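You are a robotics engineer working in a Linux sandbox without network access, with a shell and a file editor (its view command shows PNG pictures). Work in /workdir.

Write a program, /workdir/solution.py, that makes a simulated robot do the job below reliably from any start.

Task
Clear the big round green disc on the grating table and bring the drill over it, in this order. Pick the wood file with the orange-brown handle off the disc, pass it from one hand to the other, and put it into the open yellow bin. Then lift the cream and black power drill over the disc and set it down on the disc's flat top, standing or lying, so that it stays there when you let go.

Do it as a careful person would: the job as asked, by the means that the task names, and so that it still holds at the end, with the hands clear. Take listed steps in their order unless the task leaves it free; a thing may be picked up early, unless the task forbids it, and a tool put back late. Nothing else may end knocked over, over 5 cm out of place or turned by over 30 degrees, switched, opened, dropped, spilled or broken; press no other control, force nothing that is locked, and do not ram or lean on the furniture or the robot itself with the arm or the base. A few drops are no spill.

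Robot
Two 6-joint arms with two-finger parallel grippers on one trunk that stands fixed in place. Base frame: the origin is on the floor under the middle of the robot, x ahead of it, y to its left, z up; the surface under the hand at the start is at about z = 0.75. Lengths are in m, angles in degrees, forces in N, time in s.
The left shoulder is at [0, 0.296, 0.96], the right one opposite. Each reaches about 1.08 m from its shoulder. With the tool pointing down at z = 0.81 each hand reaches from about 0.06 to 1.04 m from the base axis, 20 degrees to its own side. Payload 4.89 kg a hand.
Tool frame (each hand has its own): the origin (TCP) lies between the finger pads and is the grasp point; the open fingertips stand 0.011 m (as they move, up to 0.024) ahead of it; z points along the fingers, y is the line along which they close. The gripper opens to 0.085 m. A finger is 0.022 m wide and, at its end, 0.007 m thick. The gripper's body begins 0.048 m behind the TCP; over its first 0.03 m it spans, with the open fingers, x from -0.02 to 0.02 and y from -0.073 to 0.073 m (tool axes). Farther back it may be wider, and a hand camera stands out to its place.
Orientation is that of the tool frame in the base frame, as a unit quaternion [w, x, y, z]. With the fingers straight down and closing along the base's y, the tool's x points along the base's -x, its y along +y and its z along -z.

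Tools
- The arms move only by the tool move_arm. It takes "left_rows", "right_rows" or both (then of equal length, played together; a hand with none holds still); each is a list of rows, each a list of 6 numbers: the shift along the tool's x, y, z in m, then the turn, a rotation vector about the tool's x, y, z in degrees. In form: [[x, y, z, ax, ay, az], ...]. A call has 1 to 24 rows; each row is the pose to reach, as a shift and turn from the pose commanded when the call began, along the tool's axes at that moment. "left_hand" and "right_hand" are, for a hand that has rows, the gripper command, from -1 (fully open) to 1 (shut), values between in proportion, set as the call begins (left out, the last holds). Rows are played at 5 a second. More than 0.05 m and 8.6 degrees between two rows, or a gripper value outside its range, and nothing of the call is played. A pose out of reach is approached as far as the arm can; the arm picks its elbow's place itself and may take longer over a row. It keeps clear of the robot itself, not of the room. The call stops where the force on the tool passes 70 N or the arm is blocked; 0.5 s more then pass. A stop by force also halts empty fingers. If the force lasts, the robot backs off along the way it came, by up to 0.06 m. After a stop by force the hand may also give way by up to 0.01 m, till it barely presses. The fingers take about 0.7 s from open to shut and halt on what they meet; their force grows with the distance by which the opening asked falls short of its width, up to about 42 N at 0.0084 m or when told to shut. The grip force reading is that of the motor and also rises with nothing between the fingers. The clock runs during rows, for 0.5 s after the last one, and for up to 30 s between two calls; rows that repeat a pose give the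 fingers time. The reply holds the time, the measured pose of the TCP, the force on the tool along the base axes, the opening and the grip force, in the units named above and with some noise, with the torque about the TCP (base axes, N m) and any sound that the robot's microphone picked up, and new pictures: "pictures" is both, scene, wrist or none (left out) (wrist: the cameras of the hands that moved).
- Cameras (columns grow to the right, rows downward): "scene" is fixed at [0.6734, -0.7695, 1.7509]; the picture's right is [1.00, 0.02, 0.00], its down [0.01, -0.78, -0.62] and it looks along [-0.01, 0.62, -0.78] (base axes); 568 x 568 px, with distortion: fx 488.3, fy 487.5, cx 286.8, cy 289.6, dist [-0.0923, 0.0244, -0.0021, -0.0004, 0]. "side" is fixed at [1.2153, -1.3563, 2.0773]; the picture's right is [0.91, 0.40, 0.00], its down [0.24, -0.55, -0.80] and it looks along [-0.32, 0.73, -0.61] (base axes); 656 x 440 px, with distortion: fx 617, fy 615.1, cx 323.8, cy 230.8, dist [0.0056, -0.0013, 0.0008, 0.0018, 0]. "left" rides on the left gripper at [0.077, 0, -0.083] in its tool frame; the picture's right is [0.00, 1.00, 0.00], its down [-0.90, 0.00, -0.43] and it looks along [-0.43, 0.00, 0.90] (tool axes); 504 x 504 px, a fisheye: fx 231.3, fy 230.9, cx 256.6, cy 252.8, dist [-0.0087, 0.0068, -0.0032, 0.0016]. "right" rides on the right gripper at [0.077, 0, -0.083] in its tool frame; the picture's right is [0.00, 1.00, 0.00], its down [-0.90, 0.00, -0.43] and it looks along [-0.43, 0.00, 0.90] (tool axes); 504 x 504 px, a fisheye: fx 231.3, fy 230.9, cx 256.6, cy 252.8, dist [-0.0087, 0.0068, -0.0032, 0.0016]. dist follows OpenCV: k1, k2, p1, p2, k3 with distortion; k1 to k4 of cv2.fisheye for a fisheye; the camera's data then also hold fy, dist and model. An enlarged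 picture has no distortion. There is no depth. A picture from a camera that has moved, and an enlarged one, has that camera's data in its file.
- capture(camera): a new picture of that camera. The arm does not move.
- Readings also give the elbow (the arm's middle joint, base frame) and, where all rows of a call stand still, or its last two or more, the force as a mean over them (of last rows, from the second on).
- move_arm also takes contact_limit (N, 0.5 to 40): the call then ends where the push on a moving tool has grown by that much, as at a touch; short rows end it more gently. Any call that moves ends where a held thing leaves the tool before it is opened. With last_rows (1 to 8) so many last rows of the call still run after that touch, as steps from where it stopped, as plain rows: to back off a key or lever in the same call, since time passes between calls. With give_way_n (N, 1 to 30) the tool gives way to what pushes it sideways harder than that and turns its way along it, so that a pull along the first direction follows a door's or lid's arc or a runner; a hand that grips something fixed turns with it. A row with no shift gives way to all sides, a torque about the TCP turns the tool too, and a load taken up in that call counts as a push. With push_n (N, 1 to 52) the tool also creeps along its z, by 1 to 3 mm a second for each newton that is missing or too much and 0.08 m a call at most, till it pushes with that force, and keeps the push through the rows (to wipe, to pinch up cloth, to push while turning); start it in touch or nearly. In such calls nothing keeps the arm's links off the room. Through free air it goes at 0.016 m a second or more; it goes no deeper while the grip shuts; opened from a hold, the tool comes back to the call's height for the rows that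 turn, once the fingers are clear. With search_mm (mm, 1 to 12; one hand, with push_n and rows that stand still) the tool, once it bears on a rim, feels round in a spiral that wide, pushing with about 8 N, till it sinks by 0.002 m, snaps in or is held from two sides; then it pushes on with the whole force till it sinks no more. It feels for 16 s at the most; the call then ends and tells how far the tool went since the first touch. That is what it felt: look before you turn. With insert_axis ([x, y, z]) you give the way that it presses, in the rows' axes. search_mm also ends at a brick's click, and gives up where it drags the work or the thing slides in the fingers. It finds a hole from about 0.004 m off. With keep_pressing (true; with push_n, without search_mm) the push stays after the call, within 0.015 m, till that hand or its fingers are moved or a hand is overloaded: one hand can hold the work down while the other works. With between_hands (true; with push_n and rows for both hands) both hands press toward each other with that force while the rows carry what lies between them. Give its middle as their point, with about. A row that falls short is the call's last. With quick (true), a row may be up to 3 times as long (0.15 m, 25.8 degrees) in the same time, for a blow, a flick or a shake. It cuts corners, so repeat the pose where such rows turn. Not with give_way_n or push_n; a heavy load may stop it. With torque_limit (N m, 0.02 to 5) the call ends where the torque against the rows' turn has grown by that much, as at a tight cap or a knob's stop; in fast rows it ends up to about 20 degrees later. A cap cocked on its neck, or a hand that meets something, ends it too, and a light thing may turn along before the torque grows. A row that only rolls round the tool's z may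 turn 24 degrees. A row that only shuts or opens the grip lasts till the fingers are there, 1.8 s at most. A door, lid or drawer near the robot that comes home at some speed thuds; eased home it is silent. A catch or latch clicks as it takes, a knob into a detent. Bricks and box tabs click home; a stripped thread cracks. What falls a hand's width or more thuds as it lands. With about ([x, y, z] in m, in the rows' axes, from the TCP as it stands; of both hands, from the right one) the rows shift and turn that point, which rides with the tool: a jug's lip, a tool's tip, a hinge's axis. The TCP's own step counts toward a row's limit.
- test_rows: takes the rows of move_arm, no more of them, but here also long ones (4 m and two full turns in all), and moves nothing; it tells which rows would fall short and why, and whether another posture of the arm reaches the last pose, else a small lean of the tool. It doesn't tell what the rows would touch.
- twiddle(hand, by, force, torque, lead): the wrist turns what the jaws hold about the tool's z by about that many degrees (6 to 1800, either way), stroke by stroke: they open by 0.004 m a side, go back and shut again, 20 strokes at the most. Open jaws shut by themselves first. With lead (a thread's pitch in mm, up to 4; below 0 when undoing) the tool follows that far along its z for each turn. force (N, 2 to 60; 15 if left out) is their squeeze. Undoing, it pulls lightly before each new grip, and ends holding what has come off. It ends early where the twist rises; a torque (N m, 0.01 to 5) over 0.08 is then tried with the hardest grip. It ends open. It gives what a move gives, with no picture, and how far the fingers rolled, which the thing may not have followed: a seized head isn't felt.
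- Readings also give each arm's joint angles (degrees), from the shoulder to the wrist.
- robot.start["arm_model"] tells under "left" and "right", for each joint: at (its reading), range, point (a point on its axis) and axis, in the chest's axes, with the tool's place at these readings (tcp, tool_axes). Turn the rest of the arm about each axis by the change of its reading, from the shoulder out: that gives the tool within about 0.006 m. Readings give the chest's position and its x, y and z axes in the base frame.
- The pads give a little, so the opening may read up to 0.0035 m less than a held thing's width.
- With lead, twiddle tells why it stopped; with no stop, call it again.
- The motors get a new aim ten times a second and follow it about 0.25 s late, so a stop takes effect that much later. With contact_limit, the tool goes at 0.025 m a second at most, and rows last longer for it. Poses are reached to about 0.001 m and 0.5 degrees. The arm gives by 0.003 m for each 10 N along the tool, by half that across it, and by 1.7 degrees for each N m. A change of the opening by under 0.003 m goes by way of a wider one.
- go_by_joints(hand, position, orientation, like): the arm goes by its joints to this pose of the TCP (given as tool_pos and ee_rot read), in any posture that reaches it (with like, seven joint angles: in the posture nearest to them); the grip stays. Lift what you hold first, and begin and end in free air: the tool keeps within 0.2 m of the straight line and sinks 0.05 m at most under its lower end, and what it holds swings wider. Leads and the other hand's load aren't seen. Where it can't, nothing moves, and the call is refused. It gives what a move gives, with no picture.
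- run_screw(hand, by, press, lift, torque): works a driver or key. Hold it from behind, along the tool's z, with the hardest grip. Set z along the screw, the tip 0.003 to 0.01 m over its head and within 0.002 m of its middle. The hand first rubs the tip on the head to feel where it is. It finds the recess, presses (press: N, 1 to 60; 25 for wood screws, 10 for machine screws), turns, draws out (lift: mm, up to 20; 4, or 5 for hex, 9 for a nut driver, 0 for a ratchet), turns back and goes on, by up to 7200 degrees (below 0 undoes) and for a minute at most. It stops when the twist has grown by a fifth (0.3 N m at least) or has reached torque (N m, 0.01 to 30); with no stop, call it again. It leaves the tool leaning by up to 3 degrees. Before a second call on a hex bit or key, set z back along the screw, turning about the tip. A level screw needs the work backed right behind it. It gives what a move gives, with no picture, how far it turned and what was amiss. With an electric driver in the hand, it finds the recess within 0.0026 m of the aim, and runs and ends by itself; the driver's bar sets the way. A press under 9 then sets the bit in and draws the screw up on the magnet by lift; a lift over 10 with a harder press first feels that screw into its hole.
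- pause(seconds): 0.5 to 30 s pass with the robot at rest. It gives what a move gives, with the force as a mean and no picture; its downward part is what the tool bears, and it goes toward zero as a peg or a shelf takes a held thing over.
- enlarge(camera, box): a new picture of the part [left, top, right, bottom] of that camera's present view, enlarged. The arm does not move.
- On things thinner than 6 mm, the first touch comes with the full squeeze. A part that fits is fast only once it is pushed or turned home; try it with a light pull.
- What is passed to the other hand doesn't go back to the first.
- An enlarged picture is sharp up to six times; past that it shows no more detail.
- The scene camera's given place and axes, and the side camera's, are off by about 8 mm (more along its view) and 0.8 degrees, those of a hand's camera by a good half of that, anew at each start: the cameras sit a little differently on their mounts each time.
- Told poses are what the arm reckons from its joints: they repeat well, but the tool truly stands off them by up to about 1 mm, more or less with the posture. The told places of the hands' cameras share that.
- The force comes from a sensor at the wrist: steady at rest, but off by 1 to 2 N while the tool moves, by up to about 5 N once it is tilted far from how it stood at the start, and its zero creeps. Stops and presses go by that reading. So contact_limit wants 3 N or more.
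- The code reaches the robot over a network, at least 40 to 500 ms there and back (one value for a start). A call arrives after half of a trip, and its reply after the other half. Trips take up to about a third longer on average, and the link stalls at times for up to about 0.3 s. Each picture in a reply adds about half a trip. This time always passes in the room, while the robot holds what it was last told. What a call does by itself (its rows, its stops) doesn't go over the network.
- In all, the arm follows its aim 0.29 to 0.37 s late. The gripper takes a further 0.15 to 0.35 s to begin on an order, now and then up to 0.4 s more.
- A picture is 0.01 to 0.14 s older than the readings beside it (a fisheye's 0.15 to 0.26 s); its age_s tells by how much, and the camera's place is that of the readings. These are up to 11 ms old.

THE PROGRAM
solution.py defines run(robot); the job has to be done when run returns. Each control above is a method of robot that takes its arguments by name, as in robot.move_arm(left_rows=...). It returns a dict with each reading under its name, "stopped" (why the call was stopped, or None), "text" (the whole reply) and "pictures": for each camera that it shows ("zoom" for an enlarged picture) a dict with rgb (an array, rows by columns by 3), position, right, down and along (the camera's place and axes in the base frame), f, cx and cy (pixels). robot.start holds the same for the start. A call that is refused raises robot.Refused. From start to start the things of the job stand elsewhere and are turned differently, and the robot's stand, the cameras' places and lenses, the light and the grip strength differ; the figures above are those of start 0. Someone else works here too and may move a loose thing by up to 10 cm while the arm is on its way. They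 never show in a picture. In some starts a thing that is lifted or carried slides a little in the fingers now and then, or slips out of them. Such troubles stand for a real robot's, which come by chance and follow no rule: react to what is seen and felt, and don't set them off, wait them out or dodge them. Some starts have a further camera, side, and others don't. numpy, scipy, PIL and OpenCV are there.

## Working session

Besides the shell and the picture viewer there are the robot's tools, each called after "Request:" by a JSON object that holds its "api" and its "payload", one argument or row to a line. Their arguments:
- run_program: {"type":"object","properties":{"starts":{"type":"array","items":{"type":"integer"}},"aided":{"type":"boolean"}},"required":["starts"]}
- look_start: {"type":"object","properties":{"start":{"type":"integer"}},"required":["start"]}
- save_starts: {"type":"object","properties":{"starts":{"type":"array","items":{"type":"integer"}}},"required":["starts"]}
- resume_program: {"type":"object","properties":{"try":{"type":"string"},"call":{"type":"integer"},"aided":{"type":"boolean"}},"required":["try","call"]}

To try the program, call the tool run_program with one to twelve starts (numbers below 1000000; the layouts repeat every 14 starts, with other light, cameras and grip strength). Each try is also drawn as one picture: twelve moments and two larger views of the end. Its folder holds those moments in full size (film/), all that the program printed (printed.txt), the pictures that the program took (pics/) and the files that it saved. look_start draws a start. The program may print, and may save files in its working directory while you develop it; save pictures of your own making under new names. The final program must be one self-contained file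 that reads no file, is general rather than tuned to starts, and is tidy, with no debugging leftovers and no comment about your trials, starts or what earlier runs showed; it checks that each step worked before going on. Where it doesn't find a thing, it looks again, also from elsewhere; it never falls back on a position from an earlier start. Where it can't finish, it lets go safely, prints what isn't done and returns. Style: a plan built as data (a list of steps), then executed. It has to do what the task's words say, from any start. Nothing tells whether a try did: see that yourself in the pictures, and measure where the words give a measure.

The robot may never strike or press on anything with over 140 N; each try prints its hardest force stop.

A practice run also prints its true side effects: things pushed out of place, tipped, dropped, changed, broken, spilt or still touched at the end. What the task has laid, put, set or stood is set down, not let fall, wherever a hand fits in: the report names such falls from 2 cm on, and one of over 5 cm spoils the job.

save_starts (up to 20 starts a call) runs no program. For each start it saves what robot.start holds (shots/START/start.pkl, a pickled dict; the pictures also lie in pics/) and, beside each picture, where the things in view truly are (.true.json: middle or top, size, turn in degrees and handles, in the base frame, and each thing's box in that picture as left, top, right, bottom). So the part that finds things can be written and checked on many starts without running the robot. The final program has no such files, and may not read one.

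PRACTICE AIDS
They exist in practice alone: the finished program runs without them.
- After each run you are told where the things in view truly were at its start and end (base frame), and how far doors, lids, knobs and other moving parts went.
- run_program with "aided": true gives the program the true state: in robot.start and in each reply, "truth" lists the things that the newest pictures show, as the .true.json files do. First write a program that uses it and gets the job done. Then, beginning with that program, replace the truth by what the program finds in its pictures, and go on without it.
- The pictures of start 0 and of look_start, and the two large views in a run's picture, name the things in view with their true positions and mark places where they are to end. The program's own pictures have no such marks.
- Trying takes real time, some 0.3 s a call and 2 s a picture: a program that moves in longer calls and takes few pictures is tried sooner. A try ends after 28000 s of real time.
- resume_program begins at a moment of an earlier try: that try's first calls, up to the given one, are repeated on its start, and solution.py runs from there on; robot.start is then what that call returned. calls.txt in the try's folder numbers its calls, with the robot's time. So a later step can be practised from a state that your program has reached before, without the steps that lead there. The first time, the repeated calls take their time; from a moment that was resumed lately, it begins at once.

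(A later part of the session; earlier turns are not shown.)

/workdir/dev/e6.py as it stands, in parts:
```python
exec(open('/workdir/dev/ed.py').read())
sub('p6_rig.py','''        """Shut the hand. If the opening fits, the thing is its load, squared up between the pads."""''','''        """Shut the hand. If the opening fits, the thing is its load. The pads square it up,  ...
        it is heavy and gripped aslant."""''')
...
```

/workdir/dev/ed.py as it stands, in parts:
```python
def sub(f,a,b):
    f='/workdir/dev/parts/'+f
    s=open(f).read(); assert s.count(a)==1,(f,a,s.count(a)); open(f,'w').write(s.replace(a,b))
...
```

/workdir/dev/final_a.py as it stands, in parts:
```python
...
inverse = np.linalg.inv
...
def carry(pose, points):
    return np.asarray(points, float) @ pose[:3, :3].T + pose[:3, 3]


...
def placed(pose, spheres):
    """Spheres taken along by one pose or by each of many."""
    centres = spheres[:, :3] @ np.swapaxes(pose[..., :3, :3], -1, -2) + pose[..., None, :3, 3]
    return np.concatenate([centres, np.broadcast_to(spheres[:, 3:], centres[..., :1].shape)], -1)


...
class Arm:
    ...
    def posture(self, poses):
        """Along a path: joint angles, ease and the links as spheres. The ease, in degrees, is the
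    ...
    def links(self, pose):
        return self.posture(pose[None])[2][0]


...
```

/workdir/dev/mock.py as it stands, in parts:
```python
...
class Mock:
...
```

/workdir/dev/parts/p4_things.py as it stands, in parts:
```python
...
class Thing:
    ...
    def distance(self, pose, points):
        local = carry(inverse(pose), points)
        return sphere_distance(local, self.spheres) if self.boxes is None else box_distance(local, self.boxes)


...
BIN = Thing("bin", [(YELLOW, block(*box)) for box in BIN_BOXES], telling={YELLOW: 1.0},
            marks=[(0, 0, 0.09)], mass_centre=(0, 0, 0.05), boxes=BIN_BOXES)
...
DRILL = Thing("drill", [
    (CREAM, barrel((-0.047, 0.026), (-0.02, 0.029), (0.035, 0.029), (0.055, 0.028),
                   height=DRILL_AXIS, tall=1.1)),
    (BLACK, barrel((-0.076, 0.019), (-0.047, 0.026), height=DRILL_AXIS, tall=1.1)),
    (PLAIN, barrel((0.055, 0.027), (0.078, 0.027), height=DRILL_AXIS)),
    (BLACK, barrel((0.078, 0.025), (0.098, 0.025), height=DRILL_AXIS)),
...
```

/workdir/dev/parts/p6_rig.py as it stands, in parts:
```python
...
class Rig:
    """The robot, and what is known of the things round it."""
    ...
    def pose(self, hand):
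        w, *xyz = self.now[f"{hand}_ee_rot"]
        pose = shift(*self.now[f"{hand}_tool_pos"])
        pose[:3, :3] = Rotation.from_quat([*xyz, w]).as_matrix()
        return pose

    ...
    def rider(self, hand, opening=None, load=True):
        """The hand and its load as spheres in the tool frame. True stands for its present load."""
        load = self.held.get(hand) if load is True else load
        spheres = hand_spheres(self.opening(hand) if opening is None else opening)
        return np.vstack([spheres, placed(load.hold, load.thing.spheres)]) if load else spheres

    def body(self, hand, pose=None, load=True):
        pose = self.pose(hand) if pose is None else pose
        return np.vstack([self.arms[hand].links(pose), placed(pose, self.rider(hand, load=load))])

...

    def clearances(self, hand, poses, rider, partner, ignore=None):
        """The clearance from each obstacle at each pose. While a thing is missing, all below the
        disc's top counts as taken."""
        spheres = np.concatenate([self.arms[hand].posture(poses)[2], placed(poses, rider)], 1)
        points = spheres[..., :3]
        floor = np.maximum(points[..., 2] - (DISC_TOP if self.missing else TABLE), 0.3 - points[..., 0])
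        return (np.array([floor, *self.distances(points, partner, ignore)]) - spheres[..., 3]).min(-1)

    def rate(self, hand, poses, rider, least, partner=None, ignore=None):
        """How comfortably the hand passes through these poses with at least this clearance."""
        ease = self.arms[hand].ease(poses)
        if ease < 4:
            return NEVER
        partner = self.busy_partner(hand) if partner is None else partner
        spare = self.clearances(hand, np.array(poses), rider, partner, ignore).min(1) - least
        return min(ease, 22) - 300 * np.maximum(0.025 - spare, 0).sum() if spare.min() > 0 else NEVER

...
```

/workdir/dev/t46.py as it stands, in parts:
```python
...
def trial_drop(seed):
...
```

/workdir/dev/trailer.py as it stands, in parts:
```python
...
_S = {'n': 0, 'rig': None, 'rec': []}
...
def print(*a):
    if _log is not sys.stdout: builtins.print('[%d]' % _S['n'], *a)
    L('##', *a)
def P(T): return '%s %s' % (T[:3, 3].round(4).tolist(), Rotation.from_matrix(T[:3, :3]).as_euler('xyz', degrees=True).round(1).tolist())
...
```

```bash
cd /workdir; cp -r dev/parts dev/parts_bak6; cat dev/ed.py; cat dev/mock.py | head -80; cat dev/t46.py | head -60; cat dev/f46.py
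```

```text
def sub(f,a,b):
    f='/workdir/dev/parts/'+f
    s=open(f).read(); assert s.count(a)==1,(f,a,s.count(a)); open(f,'w').write(s.replace(a,b))
def cut(f,a,b,new):
    """replace from the start of a up to (not including) b"""
    f='/workdir/dev/parts/'+f
    s=open(f).read(); assert s.count(a)==1,(f,a,s.count(a)); i=s.index(a); j=s.index(b,i+1) if b else len(s); open(f,'w').write(s[:i]+new+s[j:])
import glob,json,sys,pickle,io
OFFLINE=True
for f in sorted(glob.glob('/workdir/dev/parts/p[0-9]*.py')): exec(compile(open(f).read(),f,'exec'))
def tpose(T,n):
    t=T[n]
    if n=='wood file': return shift(*t['centre'][:2],DISC_TOP)@turn(UP,t['yaw'])@shift(-0.1225,0,0)@FILE.rests[0]
    return shift(*t['centre'][:2],0.75)@turn(UP,t['yaw'])
class Mock:
    class Refused(Exception): pass
    def __init__(s,i,hook=None):
        s.start=pickle.load(open('/workdir/shots/%d/start.pkl'%i,'rb')); T={}
        for f in glob.glob('/workdir/shots/%d/pics/*.true.json'%i): T.update({t['name']:t for t in json.load(open(f))['things']})
        s.disc=np.array(T['green disc top']['top']); s.T={FILE:tpose(T,'wood file'),BIN:tpose(T,'parts bin'),DRILL:tpose(T,'power drill')}
        r=Rig(s); s.arms=r.arms; s.P={h:r.pose(h) for h in HANDS}; s.w={h:0.085 for h in HANDS}; s.att={}; s.clock=0; s.n=0; s.notes=[]; s.hook=hook; s.pics=0; s.low={}
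    def surf(s,p,th=None):
        if np.linalg.norm((p-s.disc)[:2])<0.25: return DISC_TOP
        return TABLE
    def pen(s,h):
        if h in s.att:
            th,hold=s.att[h]; c=th.lowest(s.P[h]@hold)
        else:
            c=carry(s.P[h],block((-0.011,-s.w[h]/2-0.007,finger_state(s.w[h])[1]),(0.011,s.w[h]/2+0.007,finger_state(s.w[h])[1]))); c=c[c[:,2].argmin()]
        return s.surf(c)-c[2]
    def reply(s,stopped=None,**k):
        s.n+=1; r=dict(stopped=stopped,text='stopped '+stopped if stopped else '',clock=s.clock,pictures={})
        for h in HANDS:
            q=Rotation.from_matrix(s.P[h][:3,:3]).as_quat(); f=3300*max(s.pen(h),0)-(17.5 if s.att.get(h,(0,))[0] is DRILL else 0)
            r.update({h+'_ee_rot':[q[3],*q[:3]],h+'_tool_pos':s.P[h][:3,3].tolist(),h+'_grip_width':s.w[h],h+'_contact_force':[0,0,f]})
        r.update(k); return r
    def pinch(s,h):
        line=np.vstack([np.linspace((0,0,0),(0.12,0,0),60),carry(BLADE,np.linspace((0,0,0),(0.125,0,0),60))]); p=carry(inverse(s.P[h])@s.T[FILE],line)
        p=p[(abs(p[:,0])<0.011)&(abs(p[:,1])<0.02)]
        if len(p) and p[:,2].min()>0.018: s.notes.append('shallow%.0f'%(1000*p[:,2].min()))
        return len(p) and -0.012<p[:,2].min()<0.022
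    def pause(s,seconds): s.clock+=seconds; return s.reply()
    def capture(s,camera):
        p=dict(s.start['pictures'][camera]); s.clock+=0.5; s.pics+=1
        if camera in HANDS:
            R=s.P[camera][:3,:3]; p.update(position=carry(s.P[camera],CAMERA),right=R@Y,down=R@unit([-.9,0,-.43]),along=R@unit([-.43,0,.9]))
            if np.linalg.norm((inverse(s.T[BIN])@s.P[camera])[:3,3])<0.07: p['rgb']=np.zeros_like(p['rgb'])+np.array([150,120,10],np.uint8)
        return s.reply(pictures={camera:p})
    def enlarge(s,camera,box): r=s.capture(camera); r['pictures']={'zoom':r['pictures'][camera]}; return r
    def body(s,h):
        j,e,l=s.arms[h].posture(s.P[h][None]); b=[l[0],placed(s.P[h],hand_spheres(s.w[h]))]
        if h in s.att and not (other(h) in s.att and s.att[other(h)][0] is s.att[h][0]): b.append(placed(s.P[h]@s.att[h][1],s.att[h][0].spheres))
        return j[0],e[0],np.vstack(b)
    def check(s,h):
        j,e,b=s.body(h); carried=[a[0] for a in s.att.values()]
        d={'ease':e/1000,'disc':(disc_distance(b[:,:3]-s.disc)-b[:,3]).min()+0.003,'arm':(sphere_distance(b[:,:3],s.body(other(h))[2])-b[:,3]).min()}
        for th,p in s.T.items():
            if th not in carried: d[th.name]=(th.distance(p,b[:,:3])-b[:,3]).min()
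        for k,v in d.items():
            if round(1000*v)<s.low.get(k,(9999,))[0]: s.low[k]=(round(1000*v),s.n+1)
        return j
    def move_arm(s,contact_limit=None,**k):
        h='left' if 'left_rows' in k else 'right'; rows=np.array(k[h+'_rows'],float); assert 1<=len(rows)<=24
        s.clock+=0.7
        if h+'_hand' in k:
            assert -1<=k[h+'_hand']<=1; w=(1-k[h+'_hand'])/2*0.085
            if w>s.w[h] and h in s.att:
                th=s.att.pop(h)[0]
                if not s.att or th is DRILL: 
                    fall=th.lowest(s.T[th])[2]-s.surf(th.middle(s.T[th])); s.notes.append('rel %s %.0f'%(th.name,1000*fall)); s.T[th]=raised(s.T[th],-min(fall,0))
            if w<0.002:
                for th in (FILE,DRILL):
                    if (s.pinch(h) if th is FILE else th.distance(s.T[th],carry(s.P[h],[(0,0,0.01)]))[0]<0.005):
                        s.att[h]=(th,inverse(s.P[h])@s.T[th]); x=carry(inverse(s.T[th]),s.P[h][:3,3])[0]; w=0.058 if th is DRILL else 0.029 if x<0.09 else 0.018 if x<0.12 else 0.005
            s.w[h]=w
        A=s.P[h]; last=np.eye(4); j0=s.check(h)
        for r in rows:
            D=shift(*r[:3])@turn(r[3:],np.linalg.norm(r[3:])); d,a=gap(last,D)
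            if d>0.05 or a>8.6: raise s.Refused('row too long')
            for t in (np.linspace(0,1,2+int(d/0.001))[1:] if contact_limit else (1,)):
                E=D.copy(); E[:3,3]=last[:3,3]*(1-t)+t*D[:3,3]; s.P[h]=A@E
                if h in s.att: s.T[s.att[h][0]]=s.P[h]@s.att[h][1]
                if contact_limit and s.pen(h)>0.0005: return s.reply('changed by as much as was asked')
            last=D; s.clock+=max(0.2,d/0.025 if contact_limit else 0); j=s.check(h)
            if abs(j[5]-j0[5])>60: s.notes.append('WRAP')
            j0=j
            if s.hook and s.hook(s,h): return s.reply('the held thing left the tool')
# mock: the taker drops the file on the way to the bin; it lands flat somewhere below
exec(open('/workdir/dev/mock.py').read().split("if __name__")[0])
import random
def trial_drop(seed):
    R=random.Random(seed); i=seed%14; left=[R.choice([0.05,0.1,0.15,0.2,0.25,0.3])]
    def hook(s,h):
        if left and h=='left' and 'into the bin' in _S['step'] and h in s.att and np.linalg.norm((FILE.middle(s.T[FILE])-s.T[BIN][:3,3])[:2])<left[0]:
            left.pop(); s.att.pop(h); s.w[h]=0.0; p=s.T[FILE]; yaw=math.degrees(math.atan2(p[1,0],p[0,0]))
            for k in range(2000):
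                w=0.04+k*0.0002; at=FILE.middle(p)*(1,1,0)+[R.gauss(0,w),R.gauss(0,w),0]; ondisc=np.linalg.norm((at-s.disc)[:2])<0.2
                q=shift(*at+UP*(DISC_TOP if ondisc else TABLE))@turn(UP,yaw+R.gauss(0,35))@shift(-0.13,0,0)@FILE.rests[0]; sp=placed(q,FILE.spheres)
                gaps=[(disc_distance(sp[:,:3]-s.disc)-sp[:,3]).min()+0.015]+[(t.distance(s.T[t],sp[:,:3])-sp[:,3]).min() for t in (BIN,DRILL)]
                if at[0]>0.42 and (ondisc or min(gaps)>0.003): break
            s.T[FILE]=q; s.notes.append('%s gaps %s'%(at[:2].round(2).tolist(),(1000*np.array(gaps)).round().astype(int).tolist())); return True
    trial(i,hook,verbose=len(sys.argv)==2)
for a in sys.argv[1:]: builtins.print('seed',a,end=' '); trial_drop(int(a))
import sys,re
for l in sys.stdin:
    l=re.sub(r"Setback in '[^']*':",'',l); l=re.sub(r", 'rel [a-z]* -?\d+'",'',l); l=l.replace('the file slipped out of the left hand','SLIP').replace('there is no way to','NOWAY').replace('bring the file into the bin','bin').replace('"',''); l=re.sub(r'pics\d+ |@\d+|calls\d+ |arm14 ','',l); print(l.strip()[:190])
```

```bash
cd /workdir; (python3 dev/mock.py 0 1 2 3 4 5 6 > /tmp/m_a0.txt 2>&1 & python3 dev/mock.py 7 8 9 10 11 12 13 > /tmp/m_a1.txt 2>&1; wait); cat /tmp/m_a0.txt /tmp/m_a1.txt | cut -c1-220
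python3 - <<'E'
exec(open('/workdir/dev/ed.py').read())
sub('p6_rig.py','''    def clearances(self, hand, poses, rider, partner, ignore=None):
        """The clearance from each obstacle at each pose. While a thing is missing, all below the
        disc's top counts as taken."""
        spheres = np.concatenate([self.arms[hand].posture(poses)[2], placed(poses, rider)], 1)
''','''    def clearances(self, hand, poses, rider, partner, ignore=None, padding=0):
        """The clearance from each obstacle at each pose, with some padding round the arm's links.
        While a thing is missing, all below the disc's top counts as taken."""
        spheres = np.concatenate([self.arms[hand].posture(poses)[2] + (0, 0, 0, padding), placed(poses, rider)], 1)
''')
sub('p6_rig.py','''        """How comfortably the hand passes through these poses with at least this clearance."""
''','''        """How comfortably the hand passes through these poses with at least this clearance.
        The arm's links, which feel no touch, always keep well clear."""
''')
sub('p6_rig.py','''        spare = self.clearances(hand, np.array(poses), rider, partner, ignore).min(1) - least
''','''        spare = self.clearances(hand, np.array(poses), rider, partner, ignore, max(0.025 - least, 0)).min(1) - least
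''')
E
(python3 dev/mock.py 0 1 2 3 4 5 6 > /tmp/m_b0.txt 2>&1 & python3 dev/mock.py 7 8 9 10 11 12 13 > /tmp/m_b1.txt 2>&1; wait); echo; cat /tmp/m_b0.txt /tmp/m_b1.txt | cut -c1-220
```

```text
0 t191 cpu5 calls96 pics41  ease18@82 disc-3@89 arm14@51 file8@67 bin2@64 drill12@78 ['rel file 9', 'rel drill -5'] []
1 t194 cpu6 calls97 pics41  ease15@84 disc-3@90 arm14@53 file8@69 bin2@66 drill12@80 ['rel file 9', 'rel drill -5'] []
2 t194 cpu6 calls96 pics41  ease18@84 disc-3@90 arm14@51 file8@67 bin1@66 drill12@80 ['rel file 9', 'rel drill -5'] []
3 t196 cpu5 calls96 pics41  ease10@3 disc-3@89 arm14@51 file8@68 bin2@65 drill12@79 ['rel file 9', 'rel drill -5'] []
4 t186 cpu5 calls95 pics41  ease13@3 disc-3@88 arm14@52 file8@67 bin2@64 drill12@78 ['rel file 9', 'rel drill -5'] []
5 t242 cpu17 calls117 pics47 ROOM ease8@47 disc-3@110 arm14@72 file8@88 bin2@85 drill8@51 ['rel drill -5', 'rel file 9', 'rel drill -5'] []
6 t196 cpu6 calls94 pics40  ease14@77 disc-3@87 arm14@50 file8@66 bin2@63 drill12@77 ['rel file 9', 'rel drill -5'] []
7 t191 cpu5 calls95 pics41  ease11@3 disc-3@89 arm14@52 file8@68 bin2@65 drill8@90 ['rel file 9', 'rel drill -5'] []
8 t185 cpu6 calls94 pics40  ease14@77 disc-3@87 arm14@49 file8@64 bin1@63 drill12@77 ['rel file 9', 'rel drill -5'] []
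9 t183 cpu5 calls94 pics41  ease18@81 disc-3@87 arm14@51 file8@66 bin2@63 drill12@77 ['rel file 9', 'rel drill -5'] []
10 t188 cpu5 calls95 pics41  ease10@3 disc-3@88 arm14@52 file8@67 bin2@64 drill12@78 ['rel file 9', 'rel drill -5'] []
11 t188 cpu5 calls95 pics41  ease18@82 disc-3@88 arm14@52 file8@67 bin1@66 drill12@78 ['rel file 9', 'rel drill -5'] []
12 t191 cpu5 calls95 pics41  ease18@78 disc-3@89 arm14@51 file8@67 bin2@64 drill12@78 ['rel file 9', 'rel drill -5'] []
13 t207 cpu6 calls99 pics41  ease8@89 disc-3@92 arm14@52 file8@69 bin2@66 drill8@93 ['rel file 9', 'rel drill -5'] []

0 t191 cpu6 calls96 pics41  ease18@82 disc-3@89 arm14@51 file8@67 bin2@64 drill12@78 ['rel file 9', 'rel drill -5'] []
1 t194 cpu5 calls97 pics41  ease15@84 disc-3@90 arm14@53 file8@69 bin2@66 drill12@80 ['rel file 9', 'rel drill -5'] []
2 t194 cpu5 calls96 pics41  ease18@84 disc-3@90 arm14@51 file8@67 bin1@66 drill12@80 ['rel file 9', 'rel drill -5'] []
3 t196 cpu6 calls96 pics41  ease10@3 disc-3@89 arm14@51 file8@68 bin2@65 drill12@79 ['rel file 9', 'rel drill -5'] []
4 t186 cpu6 calls95 pics41  ease13@3 disc-3@88 arm14@52 file8@67 bin2@64 drill12@78 ['rel file 9', 'rel drill -5'] []
5 t242 cpu21 calls117 pics47 ROOM ease8@47 disc-3@110 arm14@72 file8@88 bin2@85 drill8@51 ['rel drill -5', 'rel file 9', 'rel drill -5'] []
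6 t196 cpu6 calls94 pics40  ease14@77 disc-3@87 arm14@50 file8@66 bin2@63 drill12@77 ['rel file 9', 'rel drill -5'] []
7 t191 cpu6 calls95 pics41  ease11@3 disc-3@89 arm14@52 file8@68 bin2@65 drill8@90 ['rel file 9', 'rel drill -5'] []
8 t185 cpu5 calls94 pics40  ease14@77 disc-3@87 arm14@49 file8@64 bin1@63 drill12@77 ['rel file 9', 'rel drill -5'] []
9 t183 cpu5 calls94 pics41  ease18@81 disc-3@87 arm14@51 file8@66 bin2@63 drill12@77 ['rel file 9', 'rel drill -5'] []
10 t188 cpu6 calls95 pics41  ease10@3 disc-3@88 arm14@52 file8@67 bin2@64 drill12@78 ['rel file 9', 'rel drill -5'] []
11 t188 cpu6 calls95 pics41  ease18@82 disc-3@88 arm14@52 file8@67 bin1@66 drill12@78 ['rel file 9', 'rel drill -5'] []
12 t191 cpu6 calls95 pics41  ease18@78 disc-3@89 arm14@51 file8@67 bin2@64 drill12@78 ['rel file 9', 'rel drill -5'] []
13 t207 cpu7 calls99 pics41  ease8@89 disc-3@92 arm14@52 file8@69 bin2@66 drill8@93 ['rel file 9', 'rel drill -5'] []
```

```bash
cd /workdir; (timeout 560 python3 dev/t46.py $(seq 0 2 60) 2>&1 | python3 dev/f46.py > /tmp/d0.txt & timeout 560 python3 dev/t46.py $(seq 1 2 61) 2>&1 | python3 dev/f46.py > /tmp/d1.txt; wait); cat /tmp/d0.txt /tmp/d1.txt | cut -c1-200
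```

```text
seed 0 0 t256 cpu11  ease18 disc-3 arm14 file6 bin1 drill12 ['[0.6, 0.09] gaps [170, 7, 95]'] [  SLIP,   NOWAY bin]
seed 2 2 t259 cpu16  ease18 disc-3 arm14 file5 bin2 drill12 ['[0.75, 0.07] gaps [29, 29, 46]', 'shallow18'] [  SLIP,   NOWAY bin]
seed 4 4 t249 cpu10  ease13 disc-3 arm14 file5 bin2 drill12 ['[0.65, 0.08] gaps [98, 22, 109]'] [  SLIP,   NOWAY bin]
seed 6 6 t233 cpu17  ease14 disc-5 arm14 file5 bin2 drill0 ['[0.72, -0.06] gaps [7, 112, 103]'] [  SLIP]
seed 8 8 t334 cpu58  ease7 disc-3 arm14 file6 bin-7 drill12 ['[0.87, 0.1] gaps [167, 49, 36]'] [  SLIP,   NOWAY bin]
seed 10 10 t261 cpu13  ease10 disc-3 arm14 file5 bin2 drill12 ['[0.58, -0.06] gaps [17, 91, 129]'] [  SLIP,   NOWAY bin]
seed 12 12 t265 cpu22  ease18 disc-3 arm14 file5 bin-6 drill8 ['[0.68, 0.08] gaps [59, 3, 106]'] [  SLIP,   NOWAY bin]
seed 14 0 t266 cpu12  ease18 disc-3 arm14 file5 bin0 drill12 ['[0.65, 0.11] gaps [89, 10, 153]'] [  SLIP,   NOWAY bin]
seed 16 2 t265 cpu9  ease18 disc-3 arm14 file8 bin1 drill12 ['[0.73, -0.22] gaps [14, 199, 156]'] [  SLIP]
seed 18 4 t249 cpu13  ease13 disc-3 arm14 file5 bin2 drill12 ['[0.69, 0.14] gaps [155, 16, 102]'] [  SLIP,   NOWAY bin]
seed 20 6 t261 cpu12  ease14 disc-3 arm14 file5 bin2 drill12 ['[0.75, -0.1] gaps [9, 183, 91]'] [  SLIP,   NOWAY bin]
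seed 22 8 t265 cpu24  ease8 disc-3 arm14 file5 bin2 drill12 ['[0.82, 0.07] gaps [119, 11, 44]'] [  SLIP]
seed 24 10 t229 cpu8  ease10 disc-3 arm14 file5 bin2 drill12 ['[0.54, -0.05] gaps [28, 44, 173]'] [  SLIP]
seed 26 12 t254 cpu20  ease18 disc-4 arm14 file5 bin2 drill7 ['[0.58, -0.07] gaps [8, 86, 139]', 'shallow20'] [  SLIP,   NOWAY bin]
seed 28 0 t290 cpu60  ease18 disc-3 arm14 file5 bin2 drill-8 ['[0.69, 0.18] gaps [133, 6, 121]'] [  SLIP,   NOWAY bin]
seed 30 2 t239 cpu8  ease18 disc-3 arm14 file5 bin-1 drill12 ['[0.65, -0.23] gaps [14, 202, 228]'] [  SLIP]
seed 32 4 t219 cpu7  ease13 disc-3 arm14 file5 bin2 drill12 ['[0.7, 0.24] gaps [211, 26, 94]'] [  SLIP]
seed 34 6 t246 cpu8  ease14 disc-3 arm14 file5 bin-1 drill6 ['[0.71, -0.01] gaps [48, 67, 79]'] [  SLIP]
seed 36 8 t279 cpu23 ROOM ease8 disc-3 arm14 file5 bin2 drill12 ['[0.82, 0.09] gaps [185, 15, 41]', 'shallow22'] [  SLIP,   NOWAY bin]
seed 38 10 t278 cpu25  ease10 disc-5 arm14 file5 bin2 drill12 ['[0.55, -0.08] gaps [7, 119, 156]', 'shallow18'] [  SLIP,   NOWAY bin]
seed 40 12 t268 cpu24  ease18 disc-3 arm14 file5 bin2 drill2 ['[0.71, 0.02] gaps [18, 91, 23]'] [  SLIP,   NOWAY bin]
seed 42 0 t228 cpu13  ease18 disc-3 arm14 file5 bin2 drill6 ['[0.63, -0.0] gaps [32, 83, 83]'] [  SLIP]
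seed 44 2 t230 cpu9  ease11 disc-3 arm14 file5 bin2 drill12 ['[0.6, -0.27] gaps [14, 163, 222]'] [  SLIP]
seed 46 4 t248 cpu14  ease13 disc-3 arm14 file5 bin2 drill12 ['[0.69, 0.15] gaps [127, 25, 128]'] [  SLIP,   NOWAY bin]
seed 48 6 t235 cpu8  ease14 disc-3 arm14 file5 bin-1 drill12 ['[0.7, -0.01] gaps [77, 104, 63]'] [  SLIP]
seed 50 8 t260 cpu18  ease14 disc-3 arm14 file5 bin2 drill10 ['[0.73, 0.03] gaps [141, 49, 10]', 'shallow19'] [  SLIP,   NOWAY bin]
seed 52 10 t262 cpu12  ease10 disc-3 arm14 file5 bin2 drill12 ['[0.6, 0.04] gaps [82, 39, 111]'] [  SLIP,   NOWAY bin]
seed 54 12 t263 cpu12  ease18 disc-3 arm14 file6 bin2 drill12 ['[0.66, 0.08] gaps [95, 14, 86]'] [  SLIP,   NOWAY bin]
seed 56 0 t255 cpu18  ease18 disc-3 arm14 file5 bin2 drill12 ['[0.67, 0.05] gaps [61, 58, 75]'] [  SLIP,   NOWAY bin]
seed 58 2 t272 cpu10  ease18 disc-3 arm14 file5 bin2 drill12 ['[0.69, -0.24] gaps [14, 151, 172]'] [  SLIP,   NOWAY bin]
seed 60 4 t232 cpu9  ease13 disc-3 arm14 file5 bin2 drill12 ['[0.53, 0.04] gaps [118, 75, 142]'] [  SLIP]
seed 1 1 t239 cpu9  ease15 disc-3 arm14 file5 bin2 drill12 ['[0.64, 0.04] gaps [112, 43, 108]'] [  SLIP]
seed 3 3 t231 cpu8  ease10 disc-3 arm14 file5 bin-1 drill12 ['[0.71, 0.12] gaps [99, 47, 48]'] [  SLIP]
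seed 5 5 t280 cpu19 ROOM ease8 disc-3 arm14 file5 bin-1 drill8 ['rel drill -5', '[0.73, -0.17] gaps [14, 136, 86]'] [  SLIP]
seed 7 7 t236 cpu8  ease11 disc-3 arm14 file5 bin2 drill8 ['[0.66, 0.23] gaps [260, 22, 132]'] [  SLIP]
seed 9 9 t222 cpu10  ease18 disc-3 arm14 file5 bin2 drill12 ['[0.56, 0.12] gaps [167, 60, 203]'] [  SLIP]
seed 11 11 t222 cpu13  ease18 disc-3 arm14 file5 bin-1 drill2 ['[0.71, 0.1] gaps [110, 119, 62]'] [  SLIP]
seed 13 13 t256 cpu16  ease8 disc-3 arm14 file5 bin2 drill1 ['[0.68, 0.2] gaps [148, 42, 55]'] [  SLIP]
seed 15 1 t267 cpu19  ease15 disc-3 arm14 file6 bin2 drill12 ['[0.61, 0.06] gaps [105, 17, 140]'] [  SLIP,   NOWAY bin]
seed 17 3 t271 cpu13  ease10 disc-3 arm14 file6 bin2 drill12 ['[0.73, 0.06] gaps [30, 41, 60]'] [  SLIP,   NOWAY bin]
seed 19 5 t282 cpu23 ROOM ease8 disc-3 arm14 file5 bin-1 drill8 ['rel drill -5', '[0.71, -0.19] gaps [14, 154, 103]'] [  SLIP]
seed 21 7 t222 cpu8  ease11 disc-3 arm14 file5 bin2 drill8 ['[0.58, 0.28] gaps [253, 60, 202]'] [  SLIP]
seed 23 9 t214 cpu8  ease18 disc-3 arm14 file5 bin2 drill12 ['[0.58, 0.2] gaps [267, 35, 153]'] [  SLIP]
seed 25 11 t254 cpu10  ease18 disc-3 arm14 file5 bin2 drill12 ['[0.67, 0.08] gaps [58, 61, 105]'] [  SLIP,   NOWAY bin]
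seed 27 13 t284 cpu12  ease8 disc-3 arm14 file6 bin2 drill8 ['[0.68, 0.09] gaps [46, 197, 60]'] [  SLIP,   NOWAY bin]
seed 29 1 t228 cpu14  ease15 disc-3 arm14 file5 bin-1 drill12 ['[0.71, 0.0] gaps [36, 40, 80]'] [  SLIP]
seed 31 3 t272 cpu61  ease10 disc-3 arm14 file6 bin2 drill4 ['[0.84, 0.15] gaps [211, 9, 45]', 'shallow21'] [  SLIP,   NOWAY bin]
seed 33 5 t288 cpu18 ROOM ease8 disc-3 arm14 file5 bin2 drill8 ['rel drill -5', '[0.66, -0.2] gaps [14, 158, 122]'] [  SLIP]
seed 35 7 t223 cpu7  ease11 disc-3 arm14 file5 bin2 drill8 ['[0.67, 0.17] gaps [201, 80, 91]'] [  SLIP]
seed 37 9 t219 cpu8  ease18 disc-3 arm14 file5 bin2 drill12 ['[0.52, -0.01] gaps [59, 237, 184]'] [  SLIP]
seed 39 11 t225 cpu7  ease18 disc-3 arm14 file5 bin2 drill12 ['[0.68, 0.22] gaps [276, 31, 156]'] [  SLIP]
seed 41 13 t242 cpu9  ease8 disc-3 arm14 file5 bin2 drill5 ['[0.72, 0.21] gaps [150, 10, 50]'] [  SLIP]
seed 43 1 t230 cpu7  ease15 disc-3 arm14 file5 bin2 drill12 ['[0.5, 0.2] gaps [227, 43, 270]'] [  SLIP]
seed 45 3 t265 cpu11  ease10 disc-3 arm14 file4 bin2 drill12 ['[0.75, 0.11] gaps [93, 12, 19]', 'shallow22'] [  SLIP,   NOWAY bin]
seed 47 5 t308 cpu29 ROOM ease8 disc-6 arm14 file6 bin2 drill8 ['rel drill -5', '[0.63, -0.0] gaps [6, 15, 121]'] [  SLIP,   NOWAY bin]
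seed 49 7 t221 cpu7  ease11 disc-3 arm14 file5 bin2 drill8 ['[0.58, 0.31] gaps [259, 6, 230]'] [  SLIP]
seed 51 9 t225 cpu8  ease18 disc-3 arm14 file5 bin-1 drill12 ['[0.66, 0.2] gaps [222, 26, 176]'] [  SLIP]
seed 53 11 t264 cpu11  ease18 disc-3 arm14 file5 bin2 drill8 ['[0.67, 0.09] gaps [145, 132, 8]'] [  SLIP,   NOWAY bin]
seed 55 13 t276 cpu11  ease8 disc-3 arm14 file5 bin2 drill8 ['[0.7, 0.29] gaps [233, 9, 49]', 'shallow18'] [  SLIP,   NOWAY bin]
seed 57 1 t269 cpu11  ease15 disc-3 arm14 file6 bin2 drill12 ['[0.59, 0.05] gaps [130, 38, 157]'] [  SLIP,   NOWAY bin]
seed 59 3 t313 cpu30  ease7 disc-3 arm14 file5 bin2 drill12 ['[0.83, 0.14] gaps [184, 29, 34]', 'shallow20'] [  SLIP,   NOWAY bin]
seed 61 5 t269 cpu20 ROOM ease8 disc-3 arm14 file5 bin-1 drill8 ['rel drill -5', '[0.69, -0.18] gaps [14, 168, 142]'] [  SLIP]
```

```bash
cd /workdir; sed -n 80,140p dev/mock.py; python3 dev/t46.py 28 2>&1 | tail -40 | cut -c1-250
```

```text
            if s.hook and s.hook(s,h): return s.reply('the held thing left the tool')
        return s.reply()
M=None
def vis(thing,views):
    pts=carry(M.T[thing],thing.middles); return max((v.project(pts)[1]&(disc_distance(np.linspace(v.position,pts,40)[:-1]-M.disc).min(0)>0)).mean() for v in views)
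def refine(thing,views,pose,freedom=None,pivot=None,reach=0.03,firmness=0):
    if thing is HANDLE: thing=FILE
    ok=thing.moved(pose,M.T[thing])<0.06 and vis(thing,views)>0.2
    return Match(M.T[thing].copy(),0.9,vis(thing,views),900) if ok else Match(pose,0.2,1,0)
def search(thing,view,disc,rests): return [Match(M.T[thing].copy(),0.9,1,900)] if vis(thing,[view])>0.6 else []
def disc_votes(view): return 0.5*np.exp(-np.sum((GROUND-M.disc[:2])**2,2)/0.001)
def colour_gains(*a): return np.ones(3)
def camera_offset(*a): return np.zeros(3)
exec(compile(open('/workdir/dev/trailer.py').read(),'trailer','exec'))
def trial(i,hook=None,prep=None,verbose=False):
    global M,_log
    M=Mock(i,hook); _log=sys.stdout if verbose else io.StringIO(); _S['n']=0; t=time.process_time(); old=sys.stdout; sys.stdout=_log
    if prep: prep(M)
    try: run(M)
    except Exception as e: L('## CRASH',repr(e))
    sys.stdout=old
    msgs=[] if verbose else [l.split('##')[1][:95] for l in _log.getvalue().split('\n') if '##' in l and 'Done' not in l]
    room='ROOM' if not verbose and 'STEP make room' in _log.getvalue() else ''
    builtins.print(i,'t%.0f cpu%.0f calls%d pics%d'%(M.clock,time.process_time()-t,M.n,M.pics),room,' '.join('%s%s@%d'%(k,*v) for k,v in M.low.items()),M.notes,msgs if len(msgs)<5 else msgs[:3]+msgs[-1:],flush=True)
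if __name__=='__main__':
    for i in map(int,sys.argv[1:]): trial(i,verbose=len(sys.argv)==2)
[65 117]  likely file 1 [('0.90/1.00', [0.692, 0.175, 0.763], 77)]
[67 121]  two sides ['0.90', '0.90'] 1.00 [0.6627, 0.0487, 0.764] [0.0, 0.4, 77.1]
[68 122]  direction [('0.900', 900, '1.00'), ('0.900', 900, '1.00'), ('0.200', 0, '1.00')] [0.6627, 0.0487, 0.764] [0.0, 0.4, 77.1]
[68 122]   ok cpu 0.7
[68 122] STEP pick up the file
[71 131]  recheck file agr 0.90 shown 1.00 moved 0.0 [0.6627, 0.0487, 0.764] [0.0, 0.4, 77.1]
[74 137]  recheck file agr 0.90 shown 1.00 moved 0.0 [0.6627, 0.0487, 0.764] [0.0, 0.4, 77.1]
[75 137]   >> ['stopped changed by as much as was asked'] [([0, 0, np.float64(2.8574136258507354)], 0.048)]
[77 141]  recheck file agr 0.90 shown 1.00 moved 0.0 [0.6627, 0.0487, 0.764] [0.0, 0.4, 77.1]
[79 145]   ok cpu 2.4
[79 145] STEP put the file into the bin
[84 164]   >> ['stopped changed by as much as was asked'] [([0, 0, np.float64(4.40038356990522)], 0.029)]
[87 172]  recheck file agr 0.90 shown 1.00 moved 0.0 [0.8277, 0.4422, 0.764] [0.0, 0.4, -72.9]
[87 172] ## Setback in 'put the file into the bin': there is no way to bring the file into the bin
[87 172] STEP pick up the file
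[90 180]  recheck file agr 0.90 shown 1.00 moved 0.0 [0.8277, 0.4422, 0.764] [0.0, 0.4, -72.9]
[93 186]  recheck file agr 0.90 shown 1.00 moved 0.0 [0.8277, 0.4422, 0.764] [0.0, 0.4, -72.9]
[94 186]   >> ['stopped changed by as much as was asked'] [([0, 0, np.float64(4.699823535630765)], 0.036)]
[96 189]  recheck file agr 0.90 shown 1.00 moved 0.0 [0.8277, 0.4422, 0.764] [0.0, 0.4, -72.9]
[99 194]  hold left file agr 0.90 [0.1359, -0.0, 0.0102] [-180.0, -0.4, -180.0] w 0.005
[99 194]   ok cpu 1.4
[99 194] STEP put the file into the bin
[103 207]  recheck bin agr 0.90 shown 1.00 moved 0.0 [0.598, 0.239, 0.75] [0.0, 0.0, -24.0]
[103 207]  detector 0.90 moved 0.0
[105 210]  recheck bin agr 0.90 shown 1.00 moved 0.0 [0.598, 0.239, 0.75] [0.0, 0.0, -24.0]
[112 229]  recheck bin agr 0.90 shown 1.00 moved 0.0 [0.598, 0.239, 0.75] [0.0, 0.0, -24.0]
[113 230]  recheck file agr 0.90 shown 1.00 moved 7.6 [0.6107, 0.1171, 0.778] [2.8, 1.7, 95.9]
[113 230]   ok cpu 0.4
[113 230] STEP set the drill on the disc
[116 238]  recheck drill agr 0.90 shown 1.00 moved 0.0 [0.888, 0.058, 0.75] [0.0, 0.0, 180.0]
[118 242]  recheck drill agr 0.90 shown 1.00 moved 0.0 [0.888, 0.058, 0.75] [0.0, 0.0, 180.0]
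[120 245]  recheck drill agr 0.90 shown 1.00 moved 0.0 [0.888, 0.058, 0.75] [0.0, 0.0, 180.0]
[125 258]   >> ['stopped changed by as much as was asked'] [([0, 0, np.float64(-14.20000000000256)], 0.058)]
[129 268]  hold right drill agr 0.90 [-0.05, 0.0, 0.2011] [-180.0, 25.0, -180.0] w 0.058
[133 275]  recheck drill agr 0.90 shown 1.00 moved 0.0 [0.7276, -0.4236, 0.997] [-0.0, 0.0, 135.0]
[133 275]   ok cpu 1.6
[133 275] STEP take the hands away
[137 290]   ok cpu 0.3
[137 290] ## Done: the file is in the bin and the drill is on the disc.
0 t290 cpu74 calls137 pics52  ease18@123 disc-3@130 arm14@51 file5@109 bin2@106 drill-8@80 ['[0.69, 0.18] gaps [133, 6, 121]', 'rel file -1', 'rel file 8', 'rel drill -5'] []
```

```bash
cd /workdir; cat > dev/t63.py <<'E'
exec(open('/workdir/dev/t46.py').read().split("for a in sys.argv")[0])
_chk=Mock.check
def check(s,h):
    j,e,b=s.body(h); carried=[a[0] for a in s.att.values()]
    for th in (DRILL,BIN):
        if th in carried: continue
        d=th.distance(s.T[th],b[:,:3])-b[:,3]
        if d.min()<-0.002: builtins.print('TOUCH',th.name,s.n+1,h,d.argmin(),len(d),round(d.min(),4),carry(inverse(s.T[th]),b[d.argmin(),:3]).round(3),s.P[h][:3,3].round(3),s.P[h][:3,2].round(2))
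    return _chk(s,h)
Mock.check=check
_route=Rig.route
def route(s,hand,goal,partner,margin):
    w=_route(s,hand,goal,partner,margin)
    if w.state and _S['n']>60: builtins.print('ROUTE',_S['n'],hand,w.state,len(w.path),s.clearances(hand,w.path,s.rider(hand),partner)[:,[0,-1]].min(1).round(3),s.clearances(hand,w.path,s.rider(hand),partner).min(1).round(3))
    return w
Rig.route=route
for a in sys.argv[1:]: builtins.print('seed',a); sys.argv.append('x'); trial_drop(int(a))
E
sed -i 's/for a in sys.argv\[1:\]: builtins.print(.seed.,a); /for a in list(sys.argv[1:]): builtins.print("seed",a); /' dev/t63.py
(python3 dev/t63.py 28 > /tmp/a.txt 2>&1 & python3 dev/t63.py 8 12 > /tmp/b.txt 2>&1; wait); cut -c1-200 /tmp/a.txt | tail -30; cut -c1-200 /tmp/b.txt | tail -40
```

```text
seed 28
0 t290 cpu69 calls137 pics52  ease18@123 disc-3@130 arm14@51 file5@109 bin2@106 drill-8@80 ['[0.69, 0.18] gaps [133, 6, 121]', 'rel file -1', 'rel file 8', 'rel drill -5'] [" Setback in 'put the file 
seed 8
8 t334 cpu55 calls155 pics57  ease7@78 disc-3@148 arm14@49 file6@128 bin-7@113 drill12@72 ['[0.87, 0.1] gaps [167, 49, 36]', 'rel drill -5', 'rel file -1', 'rel file 8', 'rel drill -5'] [" Setback in 
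seed 12
12 t265 cpu22 calls132 pics52  ease18@114 disc-3@125 arm14@51 file5@104 bin-6@80 drill8@70 ['[0.68, 0.08] gaps [59, 3, 106]', 'rel file -1', 'rel file 8', 'rel drill -5'] [" Setback in 'put the file i
```

```bash
cd /workdir; sed -i "s/builtins.print('TOUCH'/_p('TOUCH'/; s/builtins.print('ROUTE'/_p('ROUTE'/; s/^_chk=/_p=lambda *a: sys.__stdout__.write(' '.join(map(str,a))+'\\\\n')\n_chk=/" dev/t63.py
(python3 dev/t63.py 28 > /tmp/a.txt 2>&1 & python3 dev/t63.py 8 12 > /tmp/b.txt 2>&1; wait); cut -c1-200 /tmp/a.txt | tail -30; cut -c1-200 /tmp/b.txt | tail -40
```

```text
seed 28
ROUTE 79 left 2 30 [0.049 0.01  0.005 0.033] [0.049 0.01  0.    0.02 ]
ROUTE 79 left 2 65 [0.05  0.01  0.005 0.033] [ 0.05  -0.001  0.005  0.033]
ROUTE 79 left 2 65 [0.05  0.01  0.005 0.033] [ 0.05  -0.001  0.005  0.033]
ROUTE 79 left 2 69 [0.049 0.01  0.005 0.033] [ 0.049 -0.002  0.005  0.033]
ROUTE 79 left 2 70 [0.05  0.01  0.005 0.033] [ 0.05  -0.001  0.005  0.033]
ROUTE 79 left 2 50 [0.05  0.01  0.005 0.033] [ 0.05  -0.003  0.005  0.033]
ROUTE 79 left 2 50 [0.05  0.01  0.005 0.033] [0.05  0.01  0.001 0.03 ]
TOUCH drill 80 left 76 98 -0.0075 [ 0.213 -0.006  0.188] [0.67  0.043 0.951] [ 0.08  0.33 -0.94]
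TOUCH drill 80 left 76 98 -0.0047 [ 0.212 -0.005  0.212] [0.672 0.042 0.975] [ 0.08  0.33 -0.94]
0 t290 cpu61 calls137 pics52  ease18@123 disc-3@130 arm14@51 file5@109 bin2@106 drill-8@80 ['[0.69, 0.18] gaps [133, 6, 121]', 'rel file -1', 'rel file 8', 'rel drill -5'] [" Setback in 'put the file 
TOUCH bin 103 left 91 98 -0.0045 [-0.005 -0.114  0.067] [0.974 0.242 0.833] [ 0.08 -0.52 -0.85]
TOUCH bin 103 left 91 98 -0.0045 [-0.005 -0.114  0.062] [0.974 0.242 0.828] [ 0.08 -0.52 -0.85]
TOUCH bin 103 left 91 98 -0.0045 [-0.005 -0.114  0.053] [0.974 0.242 0.819] [ 0.08 -0.52 -0.85]
TOUCH bin 103 left 91 98 -0.0045 [-0.005 -0.114  0.039] [0.974 0.242 0.805] [ 0.08 -0.52 -0.85]
TOUCH bin 103 left 91 98 -0.0045 [-0.005 -0.114  0.025] [0.974 0.242 0.791] [ 0.08 -0.52 -0.85]
TOUCH bin 113 left 70 74 -0.0067 [-0.022 -0.104  0.003] [0.91  0.27  0.772] [ 0. -0. -1.]
TOUCH bin 113 left 62 74 -0.0068 [-0.008 -0.096  0.003] [0.91  0.27  0.773] [ 0. -0. -1.]
TOUCH bin 113 left 62 74 -0.0058 [-0.008 -0.096  0.004] [0.91  0.27  0.774] [ 0. -0. -1.]
TOUCH bin 113 left 62 74 -0.0053 [-0.008 -0.096  0.005] [0.91  0.27  0.774] [ 0. -0. -1.]
TOUCH bin 113 left 62 74 -0.0053 [-0.008 -0.096  0.005] [0.91  0.27  0.774] [ 0. -0. -1.]
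TOUCH bin 115 left 62 98 -0.0067 [-0.    -0.11   0.003] [0.91  0.27  0.774] [ 0. -0. -1.]
TOUCH bin 115 left 62 98 -0.0067 [-0.    -0.11   0.003] [0.91  0.27  0.774] [ 0. -0. -1.]
TOUCH bin 115 left 62 98 -0.0067 [-0.    -0.11   0.003] [0.91  0.27  0.774] [ 0. -0. -1.]
TOUCH bin 115 left 62 98 -0.0067 [-0.    -0.11   0.003] [0.91  0.27  0.774] [ 0. -0. -1.]
TOUCH bin 115 left 62 98 -0.0067 [-0.    -0.11   0.003] [0.91  0.27  0.774] [ 0. -0. -1.]
TOUCH bin 115 left 62 98 -0.0067 [-0.    -0.11   0.003] [0.91  0.27  0.774] [ 0. -0. -1.]
TOUCH bin 115 left 62 98 -0.0067 [-0.    -0.11   0.003] [0.91  0.27  0.774] [ 0. -0. -1.]
TOUCH bin 116 left 62 98 -0.0067 [-0.    -0.11   0.003] [0.91  0.27  0.774] [ 0. -0. -1.]
TOUCH bin 116 left 72 98 -0.0063 [-0.016 -0.115  0.03 ] [0.91  0.27  0.779] [ 0. -0. -1.]
TOUCH bin 116 left 72 98 -0.0063 [-0.016 -0.115  0.04 ] [0.91  0.27  0.789] [ 0. -0. -1.]
TOUCH bin 116 left 72 98 -0.0063 [-0.016 -0.115  0.055] [0.91  0.27  0.804] [ 0. -0. -1.]
TOUCH bin 116 left 72 98 -0.0063 [-0.016 -0.115  0.07 ] [0.91  0.27  0.819] [ 0. -0. -1.]
TOUCH bin 116 left 71 98 -0.0055 [-0.015 -0.116  0.069] [0.91  0.27  0.829] [ 0. -0. -1.]
TOUCH bin 116 left 70 98 -0.0044 [-0.014 -0.117  0.063] [0.91  0.27  0.834] [ 0. -0. -1.]
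TOUCH bin 116 left 70 98 -0.0044 [-0.014 -0.117  0.063] [0.91  0.27  0.834] [ 0. -0. -1.]
TOUCH bin 118 left 70 98 -0.0044 [-0.014 -0.117  0.063] [0.91  0.27  0.834] [ 0. -0. -1.]
TOUCH bin 118 left 70 98 -0.0046 [-0.014 -0.117  0.071] [0.91  0.27  0.842] [ 0. -0. -1.]
TOUCH bin 118 left 88 98 -0.0033 [ 0.075 -0.077  0.088] [0.909 0.27  0.857] [ 0. -0. -1.]
TOUCH bin 118 left 96 98 -0.0028 [ 0.071 -0.068  0.117] [0.908 0.27  0.88 ] [ 0. -0. -1.]
8 t334 cpu48 calls155 pics57  ease7@78 disc-3@148 arm14@49 file6@128 bin-7@113 drill12@72 ['[0.87, 0.1] gaps [167, 49, 36]', 'rel drill -5', 'rel file -1', 'rel file 8', 'rel drill -5'] [" Setback in 
seed 12
TOUCH bin 79 left 97 98 -0.0042 [0.074 0.024 0.047] [0.638 0.027 0.824] [ 0.15 -0.08 -0.98]
TOUCH bin 79 left 97 98 -0.0041 [0.072 0.023 0.057] [0.637 0.028 0.834] [ 0.15 -0.08 -0.98]
TOUCH bin 79 left 97 98 -0.0033 [0.071 0.023 0.062] [0.636 0.028 0.839] [ 0.15 -0.08 -0.98]
TOUCH bin 79 left 97 98 -0.0033 [0.071 0.023 0.062] [0.636 0.028 0.839] [ 0.15 -0.08 -0.98]
TOUCH bin 80 left 97 98 -0.0033 [0.071 0.023 0.062] [0.636 0.028 0.839] [ 0.15 -0.08 -0.98]
TOUCH bin 80 left 95 98 -0.0036 [ 0.074 -0.014  0.069] [0.63  0.03  0.843] [ 0.15 -0.08 -0.98]
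TOUCH bin 80 left 93 98 -0.0039 [ 0.072 -0.054  0.081] [0.617 0.032 0.852] [ 0.15 -0.08 -0.98]
TOUCH bin 80 left 81 98 -0.0059 [ 0.077 -0.123  0.1  ] [0.597 0.036 0.866] [ 0.15 -0.08 -0.98]
12 t265 cpu20 calls132 pics52  ease18@114 disc-3@125 arm14@51 file5@104 bin-6@80 drill8@70 ['[0.68, 0.08] gaps [59, 3, 106]', 'rel file -1', 'rel file 8', 'rel drill -5'] [" Setback in 'put the file i
```

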